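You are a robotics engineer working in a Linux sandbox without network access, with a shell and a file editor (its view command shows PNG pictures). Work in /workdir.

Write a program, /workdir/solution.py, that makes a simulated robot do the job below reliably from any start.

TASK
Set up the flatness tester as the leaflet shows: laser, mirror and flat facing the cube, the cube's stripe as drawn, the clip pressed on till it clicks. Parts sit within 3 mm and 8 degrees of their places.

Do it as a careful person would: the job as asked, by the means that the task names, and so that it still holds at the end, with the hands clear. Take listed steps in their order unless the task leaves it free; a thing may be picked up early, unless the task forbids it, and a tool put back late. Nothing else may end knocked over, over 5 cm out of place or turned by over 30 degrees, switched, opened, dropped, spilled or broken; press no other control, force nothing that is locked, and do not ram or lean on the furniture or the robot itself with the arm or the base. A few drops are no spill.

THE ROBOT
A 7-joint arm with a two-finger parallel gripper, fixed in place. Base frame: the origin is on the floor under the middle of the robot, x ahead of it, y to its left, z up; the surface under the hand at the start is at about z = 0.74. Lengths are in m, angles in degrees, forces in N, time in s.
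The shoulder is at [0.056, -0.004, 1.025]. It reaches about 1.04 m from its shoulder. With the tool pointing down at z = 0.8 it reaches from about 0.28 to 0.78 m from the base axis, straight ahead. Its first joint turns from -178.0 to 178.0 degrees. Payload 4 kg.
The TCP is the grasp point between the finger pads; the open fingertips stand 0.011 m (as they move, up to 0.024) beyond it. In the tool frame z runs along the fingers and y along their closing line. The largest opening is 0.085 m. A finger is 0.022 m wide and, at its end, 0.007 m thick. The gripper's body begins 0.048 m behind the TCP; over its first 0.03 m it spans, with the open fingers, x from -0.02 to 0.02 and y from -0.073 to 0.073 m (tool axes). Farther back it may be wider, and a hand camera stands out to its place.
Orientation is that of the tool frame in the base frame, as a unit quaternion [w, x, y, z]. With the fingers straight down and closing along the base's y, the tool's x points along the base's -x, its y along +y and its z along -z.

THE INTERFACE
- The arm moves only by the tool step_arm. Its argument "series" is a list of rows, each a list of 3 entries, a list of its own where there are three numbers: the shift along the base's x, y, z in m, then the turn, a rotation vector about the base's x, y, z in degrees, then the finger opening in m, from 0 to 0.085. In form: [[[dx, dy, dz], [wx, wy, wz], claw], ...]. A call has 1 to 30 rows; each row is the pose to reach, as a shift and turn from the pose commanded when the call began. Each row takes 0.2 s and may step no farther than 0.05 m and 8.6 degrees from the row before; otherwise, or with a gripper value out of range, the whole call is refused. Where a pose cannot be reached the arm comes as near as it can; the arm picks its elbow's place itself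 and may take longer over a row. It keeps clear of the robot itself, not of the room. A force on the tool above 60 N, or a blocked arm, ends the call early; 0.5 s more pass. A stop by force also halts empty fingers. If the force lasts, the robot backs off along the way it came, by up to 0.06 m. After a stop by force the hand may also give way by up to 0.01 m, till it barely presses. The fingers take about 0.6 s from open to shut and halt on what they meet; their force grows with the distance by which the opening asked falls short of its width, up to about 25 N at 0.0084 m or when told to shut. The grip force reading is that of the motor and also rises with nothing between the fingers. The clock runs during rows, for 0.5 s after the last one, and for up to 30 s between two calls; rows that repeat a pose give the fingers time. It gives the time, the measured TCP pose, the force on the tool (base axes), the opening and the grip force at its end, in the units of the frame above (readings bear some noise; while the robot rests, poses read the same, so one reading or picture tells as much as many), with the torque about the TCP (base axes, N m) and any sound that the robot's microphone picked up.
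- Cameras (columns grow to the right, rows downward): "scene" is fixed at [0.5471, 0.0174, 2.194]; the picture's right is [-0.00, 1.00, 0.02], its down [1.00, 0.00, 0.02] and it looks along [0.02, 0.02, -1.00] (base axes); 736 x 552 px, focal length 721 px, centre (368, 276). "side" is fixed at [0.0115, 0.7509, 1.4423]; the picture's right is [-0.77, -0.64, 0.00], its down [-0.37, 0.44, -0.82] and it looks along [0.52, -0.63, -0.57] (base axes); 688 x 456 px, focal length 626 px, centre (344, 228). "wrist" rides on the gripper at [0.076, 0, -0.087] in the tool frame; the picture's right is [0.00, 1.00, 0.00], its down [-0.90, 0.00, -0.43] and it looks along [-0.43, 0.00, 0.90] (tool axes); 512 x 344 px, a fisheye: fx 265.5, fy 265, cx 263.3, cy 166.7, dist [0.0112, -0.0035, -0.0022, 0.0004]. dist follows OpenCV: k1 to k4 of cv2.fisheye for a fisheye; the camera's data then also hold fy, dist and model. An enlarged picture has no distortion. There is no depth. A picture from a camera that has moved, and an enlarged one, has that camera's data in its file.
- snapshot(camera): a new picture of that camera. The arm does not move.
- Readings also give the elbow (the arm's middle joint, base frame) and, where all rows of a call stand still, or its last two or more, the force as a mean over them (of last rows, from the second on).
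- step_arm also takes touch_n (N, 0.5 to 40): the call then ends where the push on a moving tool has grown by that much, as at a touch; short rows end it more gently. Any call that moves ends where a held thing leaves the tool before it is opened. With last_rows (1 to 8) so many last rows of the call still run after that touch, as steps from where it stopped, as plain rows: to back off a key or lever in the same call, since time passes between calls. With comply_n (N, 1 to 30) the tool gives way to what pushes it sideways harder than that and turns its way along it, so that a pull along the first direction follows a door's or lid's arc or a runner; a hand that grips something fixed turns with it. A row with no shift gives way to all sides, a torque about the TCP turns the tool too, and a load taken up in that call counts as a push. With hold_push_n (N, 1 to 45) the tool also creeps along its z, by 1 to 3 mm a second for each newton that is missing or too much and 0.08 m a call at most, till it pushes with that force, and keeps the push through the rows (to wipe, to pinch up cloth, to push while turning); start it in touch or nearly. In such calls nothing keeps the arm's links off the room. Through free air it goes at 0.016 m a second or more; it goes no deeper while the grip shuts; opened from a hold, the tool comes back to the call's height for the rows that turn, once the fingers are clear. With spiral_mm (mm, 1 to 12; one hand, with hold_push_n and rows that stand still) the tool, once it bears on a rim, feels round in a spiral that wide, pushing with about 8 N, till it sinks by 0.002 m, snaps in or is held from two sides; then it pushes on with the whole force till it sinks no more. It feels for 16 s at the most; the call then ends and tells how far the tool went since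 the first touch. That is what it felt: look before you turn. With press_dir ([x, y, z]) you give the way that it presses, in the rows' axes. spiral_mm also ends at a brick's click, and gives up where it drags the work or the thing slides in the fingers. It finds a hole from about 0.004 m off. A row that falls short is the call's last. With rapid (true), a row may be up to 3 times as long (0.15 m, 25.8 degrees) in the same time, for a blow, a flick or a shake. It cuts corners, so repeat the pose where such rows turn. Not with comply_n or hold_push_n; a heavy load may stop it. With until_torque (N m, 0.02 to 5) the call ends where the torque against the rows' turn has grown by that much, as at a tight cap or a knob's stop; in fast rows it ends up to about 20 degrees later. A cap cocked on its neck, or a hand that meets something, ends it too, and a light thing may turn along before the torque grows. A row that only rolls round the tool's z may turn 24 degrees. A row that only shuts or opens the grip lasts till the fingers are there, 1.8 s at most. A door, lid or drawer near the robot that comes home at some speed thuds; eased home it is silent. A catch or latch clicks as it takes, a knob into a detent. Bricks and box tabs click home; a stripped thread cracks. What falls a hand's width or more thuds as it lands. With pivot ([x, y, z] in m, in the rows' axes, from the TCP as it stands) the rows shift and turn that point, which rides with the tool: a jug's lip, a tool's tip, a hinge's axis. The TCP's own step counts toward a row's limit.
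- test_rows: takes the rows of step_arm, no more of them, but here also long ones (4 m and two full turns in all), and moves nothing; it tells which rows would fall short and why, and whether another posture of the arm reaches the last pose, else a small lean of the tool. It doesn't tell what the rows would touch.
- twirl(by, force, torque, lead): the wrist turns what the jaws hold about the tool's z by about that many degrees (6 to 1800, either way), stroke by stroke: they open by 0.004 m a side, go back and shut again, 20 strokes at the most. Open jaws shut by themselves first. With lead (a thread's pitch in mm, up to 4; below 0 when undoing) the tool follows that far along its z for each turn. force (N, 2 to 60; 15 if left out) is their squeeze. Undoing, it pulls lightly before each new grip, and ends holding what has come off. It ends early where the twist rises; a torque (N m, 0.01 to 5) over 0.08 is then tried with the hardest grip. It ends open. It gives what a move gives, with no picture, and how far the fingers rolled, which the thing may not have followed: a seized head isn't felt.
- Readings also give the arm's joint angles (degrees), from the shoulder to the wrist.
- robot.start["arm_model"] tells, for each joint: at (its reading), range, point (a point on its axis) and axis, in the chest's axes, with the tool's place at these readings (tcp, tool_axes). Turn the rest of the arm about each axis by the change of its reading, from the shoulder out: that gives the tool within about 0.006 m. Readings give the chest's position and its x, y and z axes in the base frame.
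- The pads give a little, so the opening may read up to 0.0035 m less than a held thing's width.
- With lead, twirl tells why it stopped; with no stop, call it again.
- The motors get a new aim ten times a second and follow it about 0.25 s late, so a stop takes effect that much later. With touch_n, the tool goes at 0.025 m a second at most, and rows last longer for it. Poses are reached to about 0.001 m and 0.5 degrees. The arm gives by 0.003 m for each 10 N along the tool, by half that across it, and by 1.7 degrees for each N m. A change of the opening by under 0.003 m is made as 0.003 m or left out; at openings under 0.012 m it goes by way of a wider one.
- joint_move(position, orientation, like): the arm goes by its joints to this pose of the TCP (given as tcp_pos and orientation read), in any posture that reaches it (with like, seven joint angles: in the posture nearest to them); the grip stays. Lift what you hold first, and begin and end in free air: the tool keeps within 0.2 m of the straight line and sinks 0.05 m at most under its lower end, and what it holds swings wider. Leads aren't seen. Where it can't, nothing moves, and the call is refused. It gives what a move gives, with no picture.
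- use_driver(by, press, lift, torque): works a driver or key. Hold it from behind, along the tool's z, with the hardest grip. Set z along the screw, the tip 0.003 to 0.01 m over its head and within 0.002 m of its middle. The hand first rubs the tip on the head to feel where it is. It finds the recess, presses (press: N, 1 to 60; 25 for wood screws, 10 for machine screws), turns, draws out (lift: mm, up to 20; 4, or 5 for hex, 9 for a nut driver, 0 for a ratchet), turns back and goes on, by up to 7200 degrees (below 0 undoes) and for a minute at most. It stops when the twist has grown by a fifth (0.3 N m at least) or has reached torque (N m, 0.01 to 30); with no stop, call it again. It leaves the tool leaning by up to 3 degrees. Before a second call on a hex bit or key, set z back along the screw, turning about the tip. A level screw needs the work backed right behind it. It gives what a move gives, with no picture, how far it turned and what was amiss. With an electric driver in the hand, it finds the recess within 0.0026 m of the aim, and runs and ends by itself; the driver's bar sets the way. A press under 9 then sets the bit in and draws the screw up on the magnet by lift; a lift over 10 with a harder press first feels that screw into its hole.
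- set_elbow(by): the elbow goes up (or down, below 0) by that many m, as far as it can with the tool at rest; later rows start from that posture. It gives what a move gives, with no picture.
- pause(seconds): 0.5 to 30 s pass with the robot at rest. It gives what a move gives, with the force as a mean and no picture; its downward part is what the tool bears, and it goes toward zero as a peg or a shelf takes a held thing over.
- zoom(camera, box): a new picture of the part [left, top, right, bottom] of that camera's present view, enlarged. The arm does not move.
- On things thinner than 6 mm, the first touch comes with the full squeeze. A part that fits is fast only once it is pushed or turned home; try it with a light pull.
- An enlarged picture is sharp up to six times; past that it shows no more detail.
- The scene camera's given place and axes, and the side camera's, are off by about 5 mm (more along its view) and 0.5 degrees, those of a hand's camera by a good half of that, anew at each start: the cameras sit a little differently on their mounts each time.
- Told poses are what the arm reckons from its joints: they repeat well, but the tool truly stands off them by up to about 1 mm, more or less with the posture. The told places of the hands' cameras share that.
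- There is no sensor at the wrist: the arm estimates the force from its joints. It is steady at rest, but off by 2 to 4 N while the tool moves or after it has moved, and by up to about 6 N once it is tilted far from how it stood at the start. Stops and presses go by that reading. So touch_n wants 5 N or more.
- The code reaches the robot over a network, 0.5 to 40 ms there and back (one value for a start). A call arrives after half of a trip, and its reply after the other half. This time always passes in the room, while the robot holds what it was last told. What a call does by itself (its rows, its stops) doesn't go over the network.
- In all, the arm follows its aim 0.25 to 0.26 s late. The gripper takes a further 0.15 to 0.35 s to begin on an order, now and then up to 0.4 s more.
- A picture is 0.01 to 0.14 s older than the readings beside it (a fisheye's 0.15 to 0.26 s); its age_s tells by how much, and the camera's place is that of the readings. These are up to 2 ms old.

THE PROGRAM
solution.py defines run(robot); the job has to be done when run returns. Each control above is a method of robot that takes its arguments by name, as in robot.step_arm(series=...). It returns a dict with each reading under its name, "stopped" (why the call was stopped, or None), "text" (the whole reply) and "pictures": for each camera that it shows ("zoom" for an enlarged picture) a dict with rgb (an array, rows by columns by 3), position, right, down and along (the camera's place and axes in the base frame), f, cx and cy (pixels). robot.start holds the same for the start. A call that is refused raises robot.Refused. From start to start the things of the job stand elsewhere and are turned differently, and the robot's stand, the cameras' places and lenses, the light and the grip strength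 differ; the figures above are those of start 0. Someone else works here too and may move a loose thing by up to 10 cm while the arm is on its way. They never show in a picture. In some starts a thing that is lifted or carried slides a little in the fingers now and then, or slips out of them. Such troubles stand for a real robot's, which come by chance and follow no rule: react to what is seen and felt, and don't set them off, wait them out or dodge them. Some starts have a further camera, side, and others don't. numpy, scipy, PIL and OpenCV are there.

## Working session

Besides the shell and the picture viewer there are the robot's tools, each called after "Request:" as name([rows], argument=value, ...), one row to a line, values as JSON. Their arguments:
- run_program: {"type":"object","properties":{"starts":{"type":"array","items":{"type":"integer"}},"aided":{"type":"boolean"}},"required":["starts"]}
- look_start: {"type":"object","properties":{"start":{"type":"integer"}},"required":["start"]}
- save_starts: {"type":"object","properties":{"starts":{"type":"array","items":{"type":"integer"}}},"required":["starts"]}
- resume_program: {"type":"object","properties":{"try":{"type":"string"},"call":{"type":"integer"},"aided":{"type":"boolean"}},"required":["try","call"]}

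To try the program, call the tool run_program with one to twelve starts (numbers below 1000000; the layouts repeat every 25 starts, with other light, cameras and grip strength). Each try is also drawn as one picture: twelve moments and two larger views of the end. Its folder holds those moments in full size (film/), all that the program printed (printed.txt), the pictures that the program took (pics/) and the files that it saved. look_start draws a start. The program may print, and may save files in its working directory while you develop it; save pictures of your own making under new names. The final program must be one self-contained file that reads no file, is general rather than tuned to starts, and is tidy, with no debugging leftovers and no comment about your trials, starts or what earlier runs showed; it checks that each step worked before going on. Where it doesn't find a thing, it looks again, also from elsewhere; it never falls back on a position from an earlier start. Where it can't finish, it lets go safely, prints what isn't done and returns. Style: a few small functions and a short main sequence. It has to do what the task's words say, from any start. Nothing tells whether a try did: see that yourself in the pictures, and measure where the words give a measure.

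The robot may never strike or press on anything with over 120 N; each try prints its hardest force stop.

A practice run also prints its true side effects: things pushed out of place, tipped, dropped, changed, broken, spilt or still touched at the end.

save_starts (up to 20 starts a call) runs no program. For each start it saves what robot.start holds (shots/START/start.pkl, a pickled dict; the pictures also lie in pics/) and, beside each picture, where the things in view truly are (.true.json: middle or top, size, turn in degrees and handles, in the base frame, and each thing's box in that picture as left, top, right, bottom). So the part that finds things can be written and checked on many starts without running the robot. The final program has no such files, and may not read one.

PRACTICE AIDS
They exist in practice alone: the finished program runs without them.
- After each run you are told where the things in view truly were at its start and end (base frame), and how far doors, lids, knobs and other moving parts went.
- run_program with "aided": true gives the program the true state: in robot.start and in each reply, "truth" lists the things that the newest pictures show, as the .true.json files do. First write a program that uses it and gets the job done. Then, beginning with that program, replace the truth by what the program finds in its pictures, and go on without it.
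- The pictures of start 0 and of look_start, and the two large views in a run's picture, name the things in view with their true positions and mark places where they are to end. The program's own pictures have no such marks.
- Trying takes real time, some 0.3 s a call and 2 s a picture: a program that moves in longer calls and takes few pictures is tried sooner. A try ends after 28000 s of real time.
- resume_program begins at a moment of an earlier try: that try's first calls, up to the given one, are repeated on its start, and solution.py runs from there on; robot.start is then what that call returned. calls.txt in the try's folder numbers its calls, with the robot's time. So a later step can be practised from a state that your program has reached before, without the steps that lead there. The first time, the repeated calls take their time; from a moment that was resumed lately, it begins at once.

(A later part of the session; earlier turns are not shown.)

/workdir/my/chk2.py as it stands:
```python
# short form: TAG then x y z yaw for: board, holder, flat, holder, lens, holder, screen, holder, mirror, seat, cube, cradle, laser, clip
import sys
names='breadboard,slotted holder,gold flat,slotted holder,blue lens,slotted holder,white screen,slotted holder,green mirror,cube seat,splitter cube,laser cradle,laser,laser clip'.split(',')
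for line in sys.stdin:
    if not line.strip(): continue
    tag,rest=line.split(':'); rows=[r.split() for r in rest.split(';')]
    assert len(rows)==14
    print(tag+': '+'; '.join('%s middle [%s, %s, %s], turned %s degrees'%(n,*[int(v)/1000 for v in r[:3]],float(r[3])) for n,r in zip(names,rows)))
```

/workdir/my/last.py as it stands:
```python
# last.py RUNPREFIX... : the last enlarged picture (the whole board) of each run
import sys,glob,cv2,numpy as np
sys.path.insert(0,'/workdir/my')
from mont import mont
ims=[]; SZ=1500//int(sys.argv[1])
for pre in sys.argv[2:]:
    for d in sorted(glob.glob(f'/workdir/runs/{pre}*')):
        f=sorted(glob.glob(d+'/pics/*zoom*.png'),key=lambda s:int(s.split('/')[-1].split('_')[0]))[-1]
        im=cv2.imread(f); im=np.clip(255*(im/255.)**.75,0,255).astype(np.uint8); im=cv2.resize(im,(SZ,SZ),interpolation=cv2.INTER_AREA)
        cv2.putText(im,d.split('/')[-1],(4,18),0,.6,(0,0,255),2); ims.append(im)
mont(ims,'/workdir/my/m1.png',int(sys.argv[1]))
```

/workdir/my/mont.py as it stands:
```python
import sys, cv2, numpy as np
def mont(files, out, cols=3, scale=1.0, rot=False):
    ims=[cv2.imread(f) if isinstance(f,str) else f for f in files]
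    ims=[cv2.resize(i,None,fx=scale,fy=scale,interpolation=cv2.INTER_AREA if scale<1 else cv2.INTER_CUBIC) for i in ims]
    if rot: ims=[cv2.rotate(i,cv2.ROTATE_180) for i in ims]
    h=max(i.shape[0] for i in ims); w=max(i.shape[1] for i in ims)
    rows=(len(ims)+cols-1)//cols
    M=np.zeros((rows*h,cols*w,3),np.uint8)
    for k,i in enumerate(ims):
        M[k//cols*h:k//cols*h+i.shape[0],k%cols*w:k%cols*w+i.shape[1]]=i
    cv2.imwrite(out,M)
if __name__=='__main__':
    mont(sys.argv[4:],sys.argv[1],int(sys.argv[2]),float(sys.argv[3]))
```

Request:
run_program(starts=[19006,20002,21011,22014,23017,24024])

```text
start 19006: the program ran to its end; ended at 797 s after 387 calls; force stops 0; side effects: none; picture: runs/045_start19006/film.png
truly, at the start (base frame, m): breadboard middle [0.719, -0.027, 0.752], turned -93.0 degrees; slotted holder middle [0.885, -0.224, 0.757], turned -48.0 degrees; gold flat middle [0.62, -0.231, 0.768], turned -88.0 degrees; slotted holder middle [0.646, -0.33, 0.757], turned 180.0 degrees; blue lens middle [0.658, -0.229, 0.768], turned -88.0 degrees; slotted holder middle [0.783, -0.299, 0.757], turned 21.0 degrees; white screen middle [0.696, -0.228, 0.768], turned -88.0 degrees; slotted holder middle [0.449, -0.207, 0.757], turned 80.0 degrees; green mirror middle [0.734, -0.227, 0.768], turned -88.0 degrees; cube seat middle [0.773, 0.186, 0.753], turned -134.0 degrees; splitter cube middle [0.566, 0.057, 0.752], turned 114.0 degrees; laser cradle middle [0.49, -0.08, 0.756], turned 57.0 degrees; laser middle [0.562, 0.254, 0.752], turned 90.0 degrees; laser clip middle [0.557, 0.169, 0.749], turned 124.0 degrees; disk rest middle [0.605, -0.405, 0.752], turned 90.0 degrees; disk rest middle [0.605, -0.46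, 0.752], turned 90.0 degrees
truly, at the end (base frame, m): breadboard middle [0.719, -0.027, 0.752], turned -93.0 degrees; slotted holder middle [0.721, 0.006, 0.773], turned 177.0 degrees; gold flat middle [0.788, -0.061, 0.789], turned -93.0 degrees; slotted holder middle [0.713, -0.135, 0.773], turned 177.0 degrees; blue lens middle [0.721, 0.007, 0.789], turned 177.0 degrees; slotted holder middle [0.788, -0.06, 0.773], turned 87.0 degrees; white screen middle [0.648, -0.054, 0.789], turned -93.0 degrees; slotted holder middle [0.648, -0.053, 0.773], turned 87.0 degrees; green mirror middle [0.713, -0.135, 0.789], turned 177.0 degrees; cube seat middle [0.718, -0.057, 0.769], turned -93.0 degrees; splitter cube middle [0.718, -0.057, 0.788], turned 87.0 degrees; laser cradle middle [0.724, 0.071, 0.772], turned 88.0 degrees; laser middle [0.723, 0.067, 0.788], turned -92.0 degrees; laser clip middle [0.724, 0.071, 0.79], turned -92.0 degrees; slotted block middle [0.677, -0.229, 0.749], turned -88.0 degrees; disk rest middle [0.605, -0.405, 0.752], turned 90.0 degrees
The flatness tester is set up.

start 20002: the program ran to its end; ended at 820 s after 396 calls; force stops 0; side effects: none; picture: runs/045_start20002/film.png
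truly, at the start (base frame, m): breadboard middle [0.735, 0.033, 0.752], turned -90.0 degrees; slotted holder middle [0.658, -0.234, 0.757], turned 100.0 degrees; gold flat middle [0.669, -0.149, 0.768], turned -96.0 degrees; slotted holder middle [0.548, -0.043, 0.757], turned -82.0 degrees; blue lens middle [0.706, -0.153, 0.768], turned -96.0 degrees; slotted holder middle [0.614, -0.155, 0.757], turned 66.0 degrees; white screen middle [0.744, -0.157, 0.768], turned -96.0 degrees; slotted holder middle [0.772, -0.285, 0.757], turned 93.0 degrees; green mirror middle [0.782, -0.161, 0.768], turned -96.0 degrees; cube seat middle [0.476, 0.161, 0.753], turned -74.0 degrees; splitter cube middle [0.661, 0.211, 0.752], turned 82.0 degrees; laser cradle middle [0.757, 0.343, 0.756], turned 161.0 degrees; laser middle [0.564, 0.334, 0.752], turned 121.0 degrees; laser clip middle [0.538, 0.028, 0.749], turned 120.0 degrees; disk rest middle [0.605, -0.355, 0.752], turned 90.0 degrees; disk rest middle [0.605, -0.41, 0.752], turned 90.0 degrees
truly, at the end (base frame, m): breadboard middle [0.735, 0.033, 0.752], turned -90.0 degrees; slotted holder middle [0.735, -0.076, 0.773], turned 1.0 degrees; gold flat middle [0.806, 0.002, 0.789], turned -90.0 degrees; slotted holder middle [0.806, 0.002, 0.773], turned -90.0 degrees; blue lens middle [0.735, 0.065, 0.789], turned -180.0 degrees; slotted holder middle [0.666, 0.003, 0.773], turned 89.0 degrees; white screen middle [0.666, 0.002, 0.789], turned -91.0 degrees; slotted holder middle [0.735, 0.065, 0.773], turned -180.0 degrees; green mirror middle [0.735, -0.075, 0.789], turned -179.0 degrees; cube seat middle [0.735, 0.003, 0.769], turned -90.0 degrees; splitter cube middle [0.735, 0.003, 0.788], turned 90.0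 degrees; laser cradle middle [0.735, 0.13, 0.772], turned 89.0 degrees; laser middle [0.736, 0.127, 0.788], turned -92.0 degrees; laser clip middle [0.735, 0.13, 0.79], turned -91.0 degrees; slotted block middle [0.725, -0.155, 0.749], turned -96.0 degrees
Looking again: stopped in row 18: the held thing left the tool; the commanded pose is now the measured one
Looking again: the laser did not come up
The flatness tester is set up.

start 21011: the program ran to its end; ended at 776 s after 362 calls; force stops 0; side effects: none; picture: runs/045_start21011/film.png
truly, at the start (base frame, m): breadboard middle [0.699, 0.142, 0.752], turned -88.0 degrees; slotted holder middle [0.533, -0.037, 0.757], turned -80.0 degrees; gold flat middle [0.65, -0.097, 0.768], turned -87.0 degrees; slotted holder middle [0.823, -0.226, 0.757], turned -74.0 degrees; blue lens middle [0.688, -0.096, 0.768], turned -87.0 degrees; slotted holder middle [0.388, -0.219, 0.757], turned -59.0 degrees; white screen middle [0.726, -0.094, 0.768], turned -87.0 degrees; slotted holder middle [0.47, -0.089, 0.757], turned 14.0 degrees; green mirror middle [0.764, -0.092, 0.768], turned -87.0 degrees; cube seat middle [0.48, 0.284, 0.753], turned -4.0 degrees; splitter cube middle [0.798, 0.389, 0.752], turned -114.0 degrees; laser cradle middle [0.559, 0.523, 0.756], turned 32.0 degrees; laser middle [0.428, 0.178, 0.752], turned -151.0 degrees; laser clip middle [0.528, 0.19, 0.749], turned -48.0 degrees; disk rest middle [0.555, -0.255, 0.752], turned 90.0 degrees; disk rest middle [0.555, -0.31, 0.752], turned 90.0 degrees
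truly, at the end (base frame, m): breadboard middle [0.699, 0.142, 0.752], turned -88.0 degrees; slotted holder middle [0.63, 0.109, 0.773], turned -88.0 degrees; gold flat middle [0.77, 0.114, 0.789], turned -88.0 degrees; slotted holder middle [0.703, 0.034, 0.773], turned 2.0 degrees; blue lens middle [0.698, 0.174, 0.789], turned 2.0 degrees; slotted holder middle [0.698, 0.174, 0.773], turned -178.0 degrees; white screen middle [0.63, 0.109, 0.789], turned -88.0 degrees; slotted holder middle [0.77, 0.114, 0.773], turned -88.0 degrees; green mirror middle [0.703, 0.033, 0.789], turned -178.0 degrees; cube seat middle [0.7, 0.112, 0.769], turned -88.0 degrees; splitter cube middle [0.699, 0.112, 0.788], turned -88.0 degrees; laser cradle middle [0.696, 0.239, 0.772], turned -88.0 degrees; laser middle [0.697, 0.235, 0.788], turned -88.0 degrees; laser clip middle [0.696, 0.239, 0.79], turned -88.0 degrees; slotted block middle [0.707, -0.095, 0.749], turned -87.0 degrees; disk rest middle [0.555, -0.255, 0.752], turned 90.0 degrees
Looking again: the seat is not where it was
The flatness tester is set up.

start 22014: the program ran to its end; ended at 824 s after 388 calls; force stops 0; side effects: none; picture: runs/045_start22014/film.png
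truly, at the start (base frame, m): breadboard middle [0.626, 0.076, 0.752], turned -89.0 degrees; slotted holder middle [0.814, -0.197, 0.757], turned 169.0 degrees; gold flat middle [0.61, -0.16, 0.768], turned -121.0 degrees; slotted holder middle [0.458, -0.093, 0.757], turned -79.0 degrees; blue lens middle [0.642, -0.18, 0.768], turned -121.0 degrees; slotted holder middle [0.351, -0.129, 0.757], turned 151.0 degrees; white screen middle [0.675, -0.2, 0.768], turned -121.0 degrees; slotted holder middle [0.525, -0.189, 0.757], turned 145.0 degrees; green mirror middle [0.707, -0.219, 0.768], turned -121.0 degrees; cube seat middle [0.763, 0.303, 0.753], turned -91.0 degrees; splitter cube middle [0.309, 0.182, 0.752], turned 146.0 degrees; laser cradle middle [0.474, 0.172, 0.756], turned -40.0 degrees; laser middle [0.432, 0.07, 0.752], turned 125.0 degrees; laser clip middle [0.61, 0.326, 0.749], turned -116.0 degrees; slotted block middle [0.659, -0.19, 0.749], turned -121.0 degrees; leaflet middle [0.859, 0.048, 0.873], turned -93.0 degrees
truly, at the end (base frame, m): breadboard middle [0.626, 0.076, 0.752], turned -89.0 degrees; slotted holder middle [0.625, 0.108, 0.773], turned -179.0 degrees; gold flat middle [0.697, 0.046, 0.789], turned -89.0 degrees; slotted holder middle [0.628, -0.033, 0.773], turned 1.0 degrees; blue lens middle [0.626, 0.108, 0.789], turned -179.0 degrees; slotted holder middle [0.557, 0.044, 0.773], turned 92.0 degrees; white screen middle [0.557, 0.045, 0.789], turned -88.0 degrees; slotted holder middle [0.697, 0.047, 0.773], turned -89.0 degrees; green mirror middle [0.628, -0.033, 0.789], turned -179.0 degrees; cube seat middle [0.626, 0.046, 0.769], turned -89.0 degrees; splitter cube middle [0.627, 0.046, 0.788], turned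 91.0 degrees; laser cradle middle [0.624, 0.173, 0.772], turned -89.0 degrees; laser middle [0.624, 0.17, 0.788], turned -89.0 degrees; laser clip middle [0.624, 0.173, 0.79], turned -89.0 degrees; slotted block middle [0.659, -0.19, 0.749], turned -121.0 degrees; leaflet middle [0.859, 0.048, 0.873], turned -93.0 degrees
The flatness tester is set up.

start 23017: the program ran to its end; ended at 728 s after 346 calls; force stops 0; side effects: none; picture: runs/045_start23017/film.png
truly, at the start (base frame, m): breadboard middle [0.611, -0.172, 0.752], turned 88.0 degrees; slotted holder middle [0.754, -0.503, 0.757], turned -125.0 degrees; gold flat middle [0.592, -0.39, 0.768], turned -73.0 degrees; slotted holder middle [0.528, -0.484, 0.757], turned -43.0 degrees; blue lens middle [0.628, -0.38, 0.768], turned -73.0 degrees; slotted holder middle [0.414, -0.348, 0.757], turned -118.0 degrees; white screen middle [0.665, -0.369, 0.768], turned -73.0 degrees; slotted holder middle [0.374, -0.443, 0.757], turned 142.0 degrees; green mirror middle [0.701, -0.358, 0.768], turned -73.0 degrees; cube seat middle [0.763, 0.122, 0.753], turned 28.0 degrees; splitter cube middle [0.455, -0.138, 0.752], turned -156.0 degrees; laser cradle middle [0.498, 0.042, 0.756], turned -118.0 degrees; laser middle [0.632, 0.038, 0.752], turned 7.0 degrees; laser clip middle [0.381, -0.001, 0.749], turned -71.0 degrees; slotted block middle [0.646, -0.374, 0.749], turned -73.0 degrees; disk rest middle [0.505, -0.555, 0.752], turned 90.0 degrees
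truly, at the end (base frame, m): breadboard middle [0.611, -0.172, 0.752], turned 88.0 degrees; slotted holder middle [0.61, -0.205, 0.773], turned -2.0 degrees; gold flat middle [0.542, -0.14, 0.789], turned 88.0 degrees; slotted holder middle [0.682, -0.144, 0.773], turned -92.0 degrees; blue lens middle [0.611, -0.204, 0.789], turned 178.0 degrees; slotted holder middle [0.542, -0.14, 0.773], turned -92.0 degrees; white screen middle [0.682, -0.144, 0.789], turned -92.0 degrees; slotted holder middle [0.614, -0.064, 0.773], turned 178.0 degrees; green mirror middle [0.614, -0.064, 0.789], turned -2.0 degrees; cube seat middle [0.612, -0.142, 0.769], turned -92.0 degrees; splitter cube middle [0.612, -0.141, 0.788], turned -92.0 degrees; laser cradle middle [0.608, -0.27, 0.772], turned -92.0 degrees; laser middle [0.608, -0.265, 0.788], turned 88.0 degrees; laser clip middle [0.608, -0.27, 0.79], turned 88.0 degrees; slotted block middle [0.646, -0.372, 0.749], turned -73.0 degrees; leaflet middle [0.857, -0.161, 0.873], turned -91.0 degrees
The flatness tester is set up.

start 24024: the program ran to its end; ended at 756 s after 359 calls; force stops 0; side effects: none; picture: runs/045_start24024/film.png
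truly, at the start (base frame, m): breadboard middle [0.612, -0.045, 0.752], turned -76.0 degrees; slotted holder middle [0.452, -0.274, 0.757], turned -43.0 degrees; gold flat middle [0.551, -0.259, 0.768], turned -103.0 degrees; slotted holder middle [0.602, -0.383, 0.757], turned -132.0 degrees; blue lens middle [0.588, -0.268, 0.768], turned -103.0 degrees; slotted holder middle [0.402, -0.346, 0.757], turned 69.0 degrees; white screen middle [0.625, -0.277, 0.768], turned -103.0 degrees; slotted holder middle [0.73, -0.307, 0.757], turned -171.0 degrees; green mirror middle [0.662, -0.285, 0.768], turned -103.0 degrees; cube seat middle [0.42, -0.012, 0.753], turned 149.0 degrees; splitter cube middle [0.72, 0.2, 0.752], turned 151.0 degrees; laser cradle middle [0.295, 0.199, 0.756], turned -16.0 degrees; laser middle [0.796, 0.22, 0.752], turned -106.0 degrees; laser clip middle [0.519, 0.167, 0.749], turned 171.0 degrees; blue plug middle [0.433, 0.313, 0.747], turned 0.0 degrees; green plug middle [0.386, 0.313, 0.747], turned 0.0 degrees
truly, at the end (base frame, m): breadboard middle [0.612, -0.045, 0.752], turned -76.0 degrees; slotted holder middle [0.687, -0.058, 0.773], turned -77.0 degrees; gold flat middle [0.688, -0.058, 0.789], turned -77.0 degrees; slotted holder middle [0.552, -0.092, 0.773], turned -76.0 degrees; blue lens middle [0.603, -0.014, 0.789], turned 14.0 degrees; slotted holder middle [0.604, -0.014, 0.773], turned 14.0 degrees; white screen middle [0.552, -0.092, 0.789], turned -76.0 degrees; slotted holder middle [0.638, -0.15, 0.773], turned 14.0 degrees; green mirror middle [0.638, -0.151, 0.789], turned -166.0 degrees; cube seat middle [0.619, -0.074, 0.769], turned 104.0 degrees; splitter cube middle [0.62, -0.074, 0.788], turned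 104.0 degrees; laser cradle middle [0.588, 0.05, 0.772], turned -76.0 degrees; laser middle [0.589, 0.047, 0.788], turned -77.0 degrees; laser clip middle [0.588, 0.05, 0.79], turned -76.0 degrees; slotted block middle [0.606, -0.272, 0.749], turned -103.0 degrees; leaflet middle [0.861, -0.06, 0.873], turned -89.0 degrees
The flatness tester is set up.
```

```bash
cd /workdir && md5sum solution.py && python3 my/chk2.py <<E | python3 my/chk.py
19006: 719 -27 752 -93; 721 6 773 177; 788 -61 789 -93; 713 -135 773 177; 721 7 789 177; 788 -60 773 87; 648 -54 789 -93; 648 -53 773 87; 713 -135 789 177; 718 -57 769 -93; 718 -57 788 87; 724 71 772 88; 723 67 788 -92; 724 71 790 -92
20002: 735 33 752 -90; 735 -76 773 1; 806 2 789 -90; 806 2 773 -90; 735 65 789 -180; 666 3 773 89; 666 2 789 -91; 735 65 773 -180; 735 -75 789 -179; 735 3 769 -90; 735 3 788 90; 735 130 772 89; 736 127 788 -92; 735 130 790 -91
21011: 699 142 752 -88; 630 109 773 -88; 770 114 789 -88; 703 34 773 2; 698 174 789 2; 698 174 773 -178; 630 109 789 -88; 770 114 773 -88; 703 33 789 -178; 700 112 769 -88; 699 112 788 -88; 696 239 772 -88; 697 235 788 -88; 696 239 790 -88
22014: 626 76 752 -89; 625 108 773 -179; 697 46 789 -89; 628 -33 773 1; 626 108 789 -179; 557 44 773 92; 557 45 789 -88; 697 47 773 -89; 628 -33 789 -179; 626 46 769 -89; 627 46 788 91; 624 173 772 -89; 624 170 788 -89; 624 173 790 -89
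23017: 611 -172 752 88; 610 -205 773 -2; 542 -140 789 88; 682 -144 773 -92; 611 -204 789 178; 542 -140 773 -92; 682 -144 789 -92; 614 -64 773 178; 614 -64 789 -2; 612 -142 769 -92; 612 -141 788 -92; 608 -270 772 -92; 608 -265 788 88; 608 -270 790 88
24024: 612 -45 752 -76; 687 -58 773 -77; 688 -58 789 -77; 552 -92 773 -76; 603 -14 789 14; 604 -14 773 14; 552 -92 789 -76; 638 -150 773 14; 638 -151 789 -166; 619 -74 769 104; 620 -74 788 104; 588 50 772 -76; 589 47 788 -77; 588 50 790 -76
E
python3 my/last.py 3 045
```

```text
df67714f3c0066851cd19eb7a65d0cb6  solution.py
19006 13 parts; worst mm blue lens 1.1 ; worst deg ('laser cradle', 1.0)
20002 13 parts; worst mm gold flat 1.4 ; worst deg ('laser', 2.0)
21011 13 parts; worst mm laser 1.9 ; worst deg ('slotted holder', 0.0)
22014 13 parts; worst mm gold flat 1.3 ; worst deg ('slotted holder', 1.0)
23017 13 parts; worst mm blue lens 1.5 ; worst deg ('slotted holder', 0.0)
24024 13 parts; worst mm blue lens 1.4 ; worst deg ('slotted holder', 1.0)
```

View /workdir/my/m1.png

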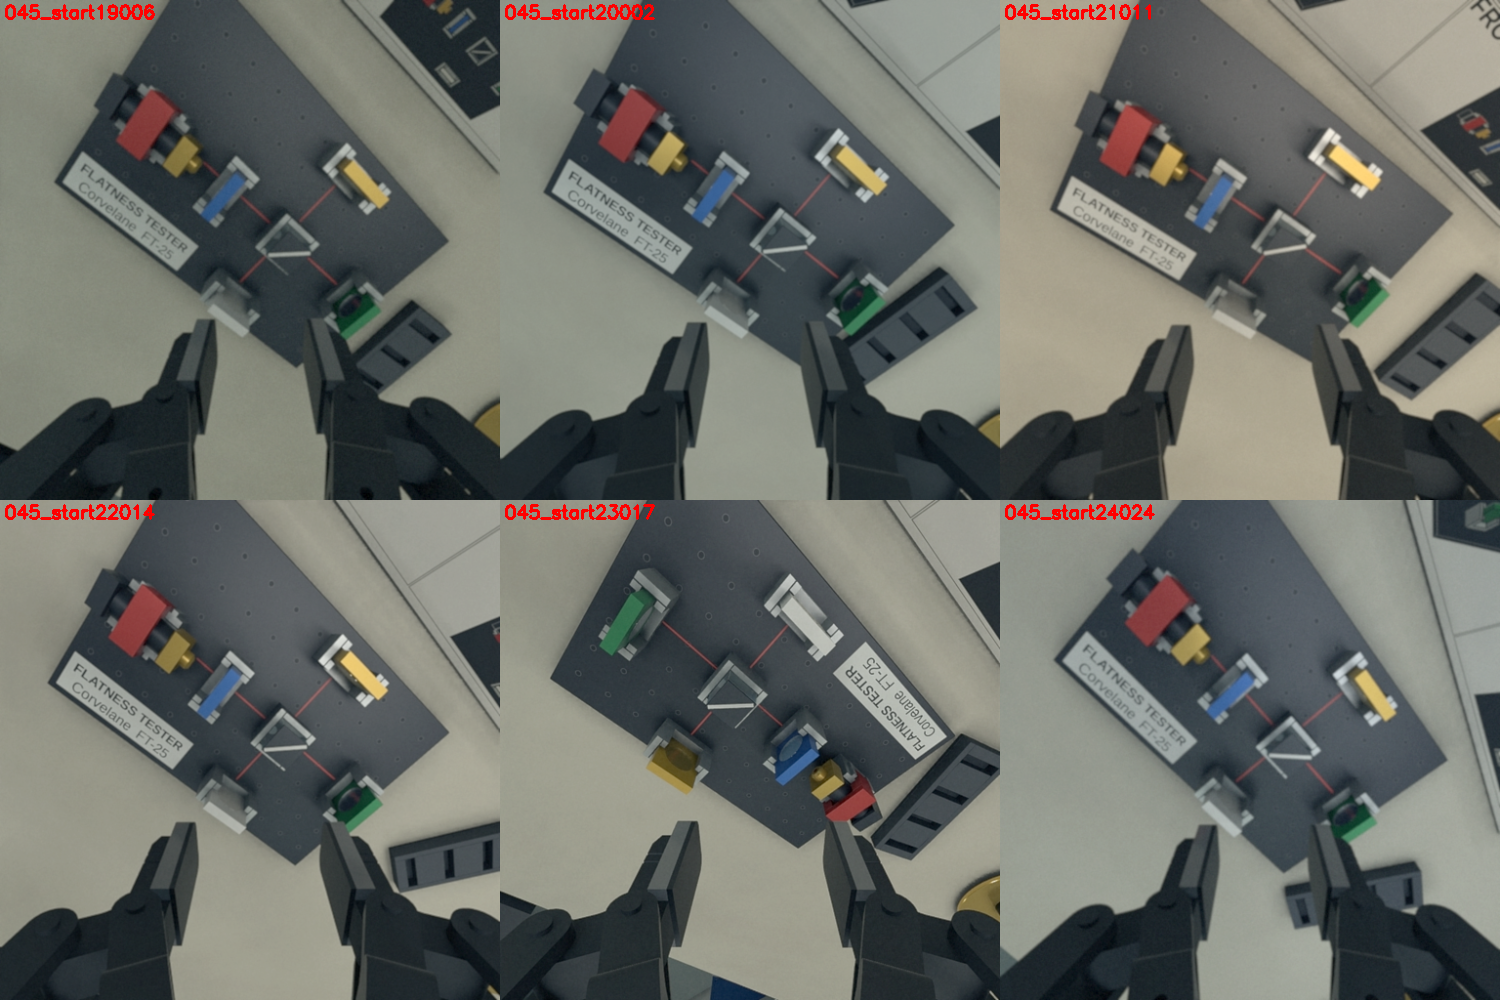

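Request:
run_program(starts=[25001,26008,27015,28019])

```text
start 25001: the program ran to its end; ended at 755 s after 373 calls; force stops 0; side effects: none; picture: runs/046_start25001/film.png
truly, at the start (base frame, m): breadboard middle [0.676, -0.031, 0.752], turned -92.0 degrees; slotted holder middle [0.367, -0.133, 0.757], turned 31.0 degrees; gold flat middle [0.554, -0.245, 0.768], turned -88.0 degrees; slotted holder middle [0.736, -0.242, 0.757], turned 70.0 degrees; blue lens middle [0.592, -0.244, 0.768], turned -88.0 degrees; slotted holder middle [0.382, -0.231, 0.757], turned 101.0 degrees; white screen middle [0.63, -0.243, 0.768], turned -88.0 degrees; slotted holder middle [0.811, -0.399, 0.757], turned 53.0 degrees; green mirror middle [0.668, -0.242, 0.768], turned -88.0 degrees; cube seat middle [0.648, 0.281, 0.753], turned 125.0 degrees; splitter cube middle [0.482, 0.05, 0.752], turned -33.0 degrees; laser cradle middle [0.457, 0.28, 0.756], turned 98.0 degrees; laser middle [0.812, 0.232, 0.752], turned -128.0 degrees; laser clip middle [0.49, 0.148, 0.749], turned -77.0 degrees; black plug middle [0.342, 0.363, 0.747], turned 0.0 degrees; red plug middle [0.389, 0.363, 0.747], turned 0.0 degrees
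truly, at the end (base frame, m): breadboard middle [0.676, -0.031, 0.752], turned -92.0 degrees; slotted holder middle [0.677, 0.002, 0.773], turned -2.0 degrees; gold flat middle [0.746, -0.065, 0.789], turned -92.0 degrees; slotted holder middle [0.672, -0.14, 0.773], turned -2.0 degrees; blue lens middle [0.678, 0.002, 0.789], turned 178.0 degrees; slotted holder middle [0.605, -0.059, 0.773], turned 87.0 degrees; white screen middle [0.606, -0.059, 0.789], turned -93.0 degrees; slotted holder middle [0.745, -0.064, 0.773], turned 88.0 degrees; green mirror middle [0.672, -0.14, 0.789], turned 178.0 degrees; cube seat middle [0.675, -0.061, 0.769], turned 87.0 degrees; splitter cube middle [0.675, -0.062, 0.788], turned -92.0 degrees; laser cradle middle [0.68, 0.067, 0.772], turned 86.0 degrees; laser middle [0.679, 0.063, 0.788], turned -95.0 degrees; laser clip middle [0.68, 0.067, 0.79], turned -94.0 degrees; slotted block middle [0.611, -0.243, 0.749], turned -88.0 degrees; leaflet middle [0.9, -0.075, 0.873], turned -88.0 degrees
Looking again: the cube is not where it was
The flatness tester is set up.

start 26008: the program ran to its end; ended at 841 s after 401 calls; force stops 0; side effects: none; picture: runs/046_start26008/film.png
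truly, at the start (base frame, m): breadboard middle [0.638, 0.08, 0.752], turned -94.0 degrees; slotted holder middle [0.482, -0.148, 0.757], turned 13.0 degrees; gold flat middle [0.551, -0.171, 0.768], turned -79.0 degrees; slotted holder middle [0.462, 0.071, 0.757], turned 143.0 degrees; blue lens middle [0.588, -0.163, 0.768], turned -79.0 degrees; slotted holder middle [0.785, -0.015, 0.757], turned 68.0 degrees; white screen middle [0.626, -0.156, 0.768], turned -79.0 degrees; slotted holder middle [0.778, 0.14, 0.757], turned 83.0 degrees; green mirror middle [0.663, -0.148, 0.768], turned -79.0 degrees; cube seat middle [0.41, 0.215, 0.753], turned 150.0 degrees; splitter cube middle [0.506, 0.353, 0.752], turned 133.0 degrees; laser cradle middle [0.596, 0.334, 0.756], turned -52.0 degrees; laser middle [0.746, 0.377, 0.752], turned 65.0 degrees; laser clip middle [0.564, 0.403, 0.749], turned -103.0 degrees; disk rest middle [0.555, -0.305, 0.752], turned 90.0 degrees; disk rest middle [0.555, -0.36, 0.752], turned 90.0 degrees
truly, at the end (base frame, m): breadboard middle [0.638, 0.08, 0.752], turned -94.0 degrees; slotted holder middle [0.706, 0.045, 0.773], turned -94.0 degrees; gold flat middle [0.707, 0.045, 0.789], turned -95.0 degrees; slotted holder middle [0.567, 0.055, 0.773], turned -93.0 degrees; blue lens middle [0.641, 0.114, 0.789], turned 176.0 degrees; slotted holder middle [0.641, 0.113, 0.773], turned 176.0 degrees; white screen middle [0.567, 0.055, 0.789], turned -93.0 degrees; slotted holder middle [0.631, -0.028, 0.773], turned 176.0 degrees; green mirror middle [0.631, -0.028, 0.789], turned 176.0 degrees; cube seat middle [0.637, 0.051, 0.769], turned 87.0 degrees; splitter cube middle [0.637, 0.051, 0.788], turned 86.0 degrees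; laser cradle middle [0.645, 0.178, 0.772], turned -94.0 degrees; laser middle [0.644, 0.174, 0.788], turned -94.0 degrees; laser clip middle [0.645, 0.178, 0.79], turned -94.0 degrees; slotted block middle [0.607, -0.16, 0.749], turned -79.0 degrees; leaflet middle [0.919, 0.085, 0.873], turned -90.0 degrees
Looking again: stopped in row 6: the held thing left the tool; the commanded pose is now the measured one
Looking again: stopped in row 5: the held thing left the tool; the commanded pose is now the measured one
The flatness tester is set up.

start 27015: the program ran to its end; ended at 1011 s after 483 calls; force stops 0; side effects: none; picture: runs/046_start27015/film.png
truly, at the start (base frame, m): breadboard middle [0.669, 0.117, 0.752], turned -91.0 degrees; slotted holder middle [0.496, -0.111, 0.757], turned 137.0 degrees; gold flat middle [0.634, -0.095, 0.768], turned -77.0 degrees; slotted holder middle [0.46, 0.065, 0.757], turned -67.0 degrees; blue lens middle [0.671, -0.087, 0.768], turned -77.0 degrees; slotted holder middle [0.576, -0.113, 0.757], turned -102.0 degrees; white screen middle [0.709, -0.079, 0.768], turned -77.0 degrees; slotted holder middle [0.82, -0.158, 0.757], turned -25.0 degrees; green mirror middle [0.746, -0.07, 0.768], turned -77.0 degrees; cube seat middle [0.489, 0.196, 0.753], turned 11.0 degrees; splitter cube middle [0.738, 0.487, 0.752], turned -91.0 degrees; laser cradle middle [0.638, 0.403, 0.756], turned -23.0 degrees; laser middle [0.684, 0.319, 0.752], turned 72.0 degrees; laser clip middle [0.473, 0.252, 0.749], turned 86.0 degrees; yellow plug middle [0.295, 0.513, 0.747], turned 0.0 degrees; black plug middle [0.342, 0.513, 0.747], turned 0.0 degrees
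truly, at the end (base frame, m): breadboard middle [0.669, 0.117, 0.752], turned -91.0 degrees; slotted holder middle [0.667, 0.009, 0.773], turned 179.0 degrees; gold flat middle [0.739, 0.085, 0.789], turned -91.0 degrees; slotted holder middle [0.669, 0.15, 0.773], turned 179.0 degrees; blue lens middle [0.669, 0.15, 0.789], turned 179.0 degrees; slotted holder middle [0.738, 0.086, 0.773], turned -91.0 degrees; white screen middle [0.599, 0.087, 0.789], turned -91.0 degrees; slotted holder middle [0.599, 0.087, 0.773], turned 89.0 degrees; green mirror middle [0.667, 0.008, 0.789], turned 179.0 degrees; cube seat middle [0.668, 0.087, 0.769], turned 89.0 degrees; splitter cube middle [0.668, 0.087, 0.788], turned 89.0 degrees; laser cradle middle [0.67, 0.215, 0.772], turned -90.0 degrees; laser middle [0.67, 0.211, 0.788], turned -90.0 degrees; laser clip middle [0.67, 0.215, 0.79], turned -90.0 degrees; slotted block middle [0.69, -0.083, 0.749], turned -77.0 degrees; leaflet middle [0.917, 0.148, 0.873], turned -89.0 degrees
Looking again: stopped in row 13: the held thing left the tool; the commanded pose is now the measured one
Looking again: the seat is not where it was
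Looking again: stopped in row 6: the held thing left the tool; the commanded pose is now the measured one
Looking again: stopped in row 7: the held thing left the tool; the commanded pose is now the measured one
The flatness tester is set up.

start 28019: the program ran to its end; ended at 790 s after 403 calls; force stops 0; side effects: none; picture: runs/046_start28019/film.png
truly, at the start (base frame, m): breadboard middle [0.598, 0.03, 0.752], turned -89.0 degrees; slotted holder middle [0.437, -0.066, 0.757], turned 18.0 degrees; gold flat middle [0.493, -0.238, 0.768], turned -90.0 degrees; slotted holder middle [0.724, -0.402, 0.757], turned 146.0 degrees; blue lens middle [0.531, -0.238, 0.768], turned -90.0 degrees; slotted holder middle [0.698, -0.209, 0.757], turned -1.0 degrees; white screen middle [0.569, -0.238, 0.768], turned -90.0 degrees; slotted holder middle [0.726, -0.274, 0.757], turned -28.0 degrees; green mirror middle [0.607, -0.238, 0.768], turned -90.0 degrees; cube seat middle [0.525, 0.321, 0.753], turned 44.0 degrees; splitter cube middle [0.716, 0.278, 0.752], turned 178.0 degrees; laser cradle middle [0.648, 0.342, 0.756], turned -59.0 degrees; laser middle [0.4, 0.014, 0.752], turned 153.0 degrees; laser clip middle [0.335, 0.153, 0.749], turned 2.0 degrees; slotted block middle [0.55, -0.238, 0.749], turned -90.0 degrees; disk rest middle [0.505, -0.405, 0.752], turned 90.0 degrees
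truly, at the end (base frame, m): breadboard middle [0.598, 0.03, 0.752], turned -89.0 degrees; slotted holder middle [0.601, -0.078, 0.773], turned 2.0 degrees; gold flat middle [0.67, 0.001, 0.789], turned -89.0 degrees; slotted holder middle [0.598, 0.063, 0.773], turned -179.0 degrees; blue lens middle [0.598, 0.063, 0.789], turned 1.0 degrees; slotted holder middle [0.669, 0.002, 0.773], turned -89.0 degrees; white screen middle [0.529, -0.002, 0.789], turned -89.0 degrees; slotted holder middle [0.529, -0.002, 0.773], turned 91.0 degrees; green mirror middle [0.601, -0.078, 0.789], turned -178.0 degrees; cube seat middle [0.599, 0.0, 0.769], turned 91.0 degrees; splitter cube middle [0.599, 0.001, 0.788], turned -89.0 degrees; laser cradle middle [0.596, 0.128, 0.772], turned -89.0 degrees; laser middle [0.597, 0.124, 0.788], turned -89.0 degrees; laser clip middle [0.596, 0.128, 0.79], turned -89.0 degrees; slotted block middle [0.55, -0.238, 0.749], turned -90.0 degrees; leaflet middle [0.869, -0.023, 0.873], turned -89.0 degrees
The flatness tester is set up.
```

```bash
cd /workdir && md5sum solution.py runs/04[56]_*/solution.py | cut -c1-32 | sort | uniq -c && python3 my/chk2.py <<E | python3 my/chk.py
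25001: 676 -31 752 -92; 677 2 773 -2; 746 -65 789 -92; 672 -140 773 -2; 678 2 789 178; 605 -59 773 87; 606 -59 789 -93; 745 -64 773 88; 672 -140 789 178; 675 -61 769 87; 675 -62 788 -92; 680 67 772 86; 679 63 788 -95; 680 67 790 -94
26008: 638 80 752 -94; 706 45 773 -94; 707 45 789 -95; 567 55 773 -93; 641 114 789 176; 641 113 773 176; 567 55 789 -93; 631 -28 773 176; 631 -28 789 176; 637 51 769 87; 637 51 788 86; 645 178 772 -94; 644 174 788 -94; 645 178 790 -94
27015: 669 117 752 -91; 667 9 773 179; 739 85 789 -91; 669 150 773 179; 669 150 789 179; 738 86 773 -91; 599 87 789 -91; 599 87 773 89; 667 8 789 179; 668 87 769 89; 668 87 788 89; 670 215 772 -90; 670 211 788 -90; 670 215 790 -90
28019: 598 30 752 -89; 601 -78 773 2; 670 1 789 -89; 598 63 773 -179; 598 63 789 1; 669 2 773 -89; 529 -2 789 -89; 529 -2 773 91; 601 -78 789 -178; 599 0 769 91; 599 1 788 -89; 596 128 772 -89; 597 124 788 -89; 596 128 790 -89
E
python3 my/last.py 2 046; grep -n "open(\|pickle\|_dbg\|FORCED\|truth" solution.py; awk 'length>120' solution.py | wc -l
```

```text
     11 df67714f3c0066851cd19eb7a65d0cb6
25001 13 parts; worst mm gold flat 1.9 ; worst deg ('laser', 3.0)
26008 13 parts; worst mm cube seat 1.4 ; worst deg ('gold flat', 1.0)
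27015 13 parts; worst mm white screen 1.3 ; worst deg ('laser cradle', 1.0)
28019 13 parts; worst mm gold flat 1.5 ; worst deg ('slotted holder', 1.0)
0
```

View /workdir/my/m1.png

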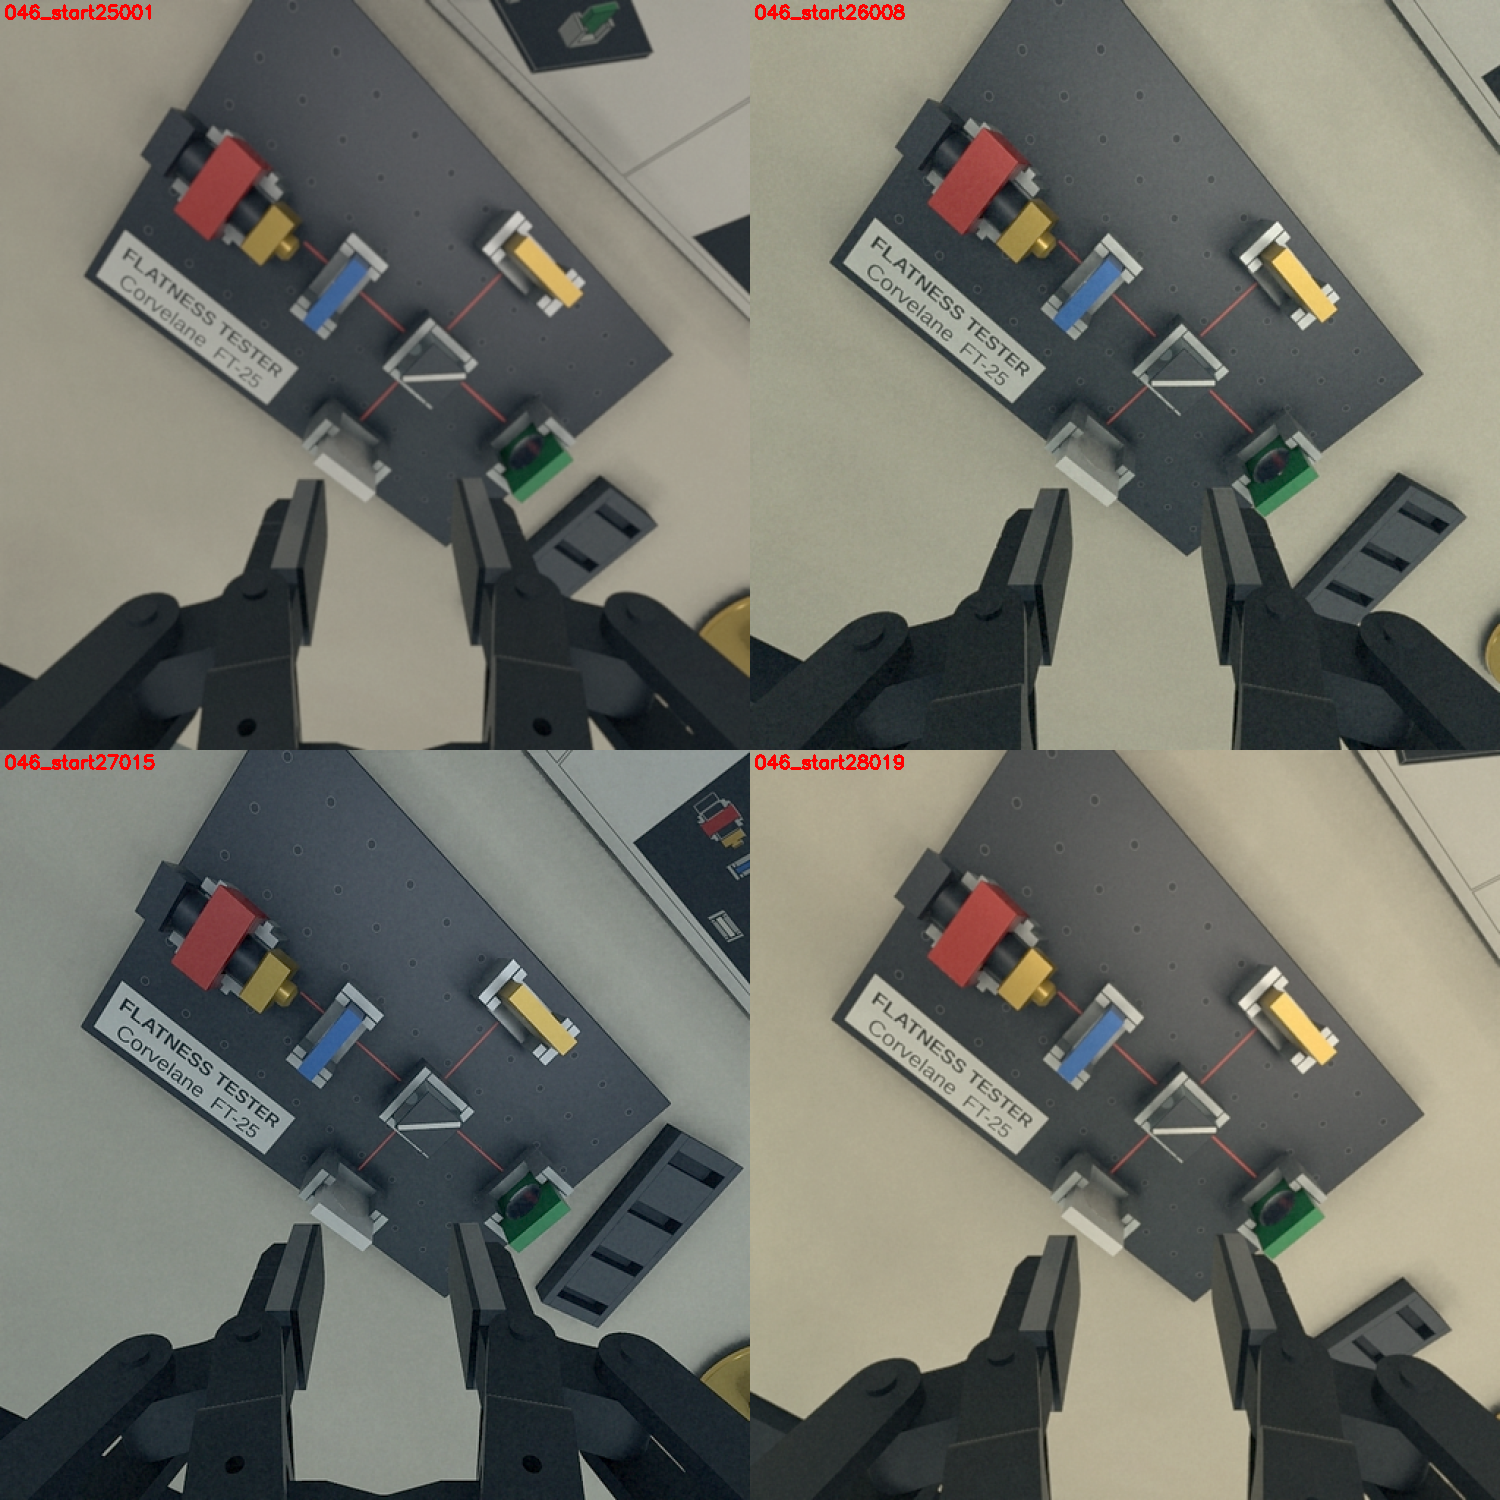

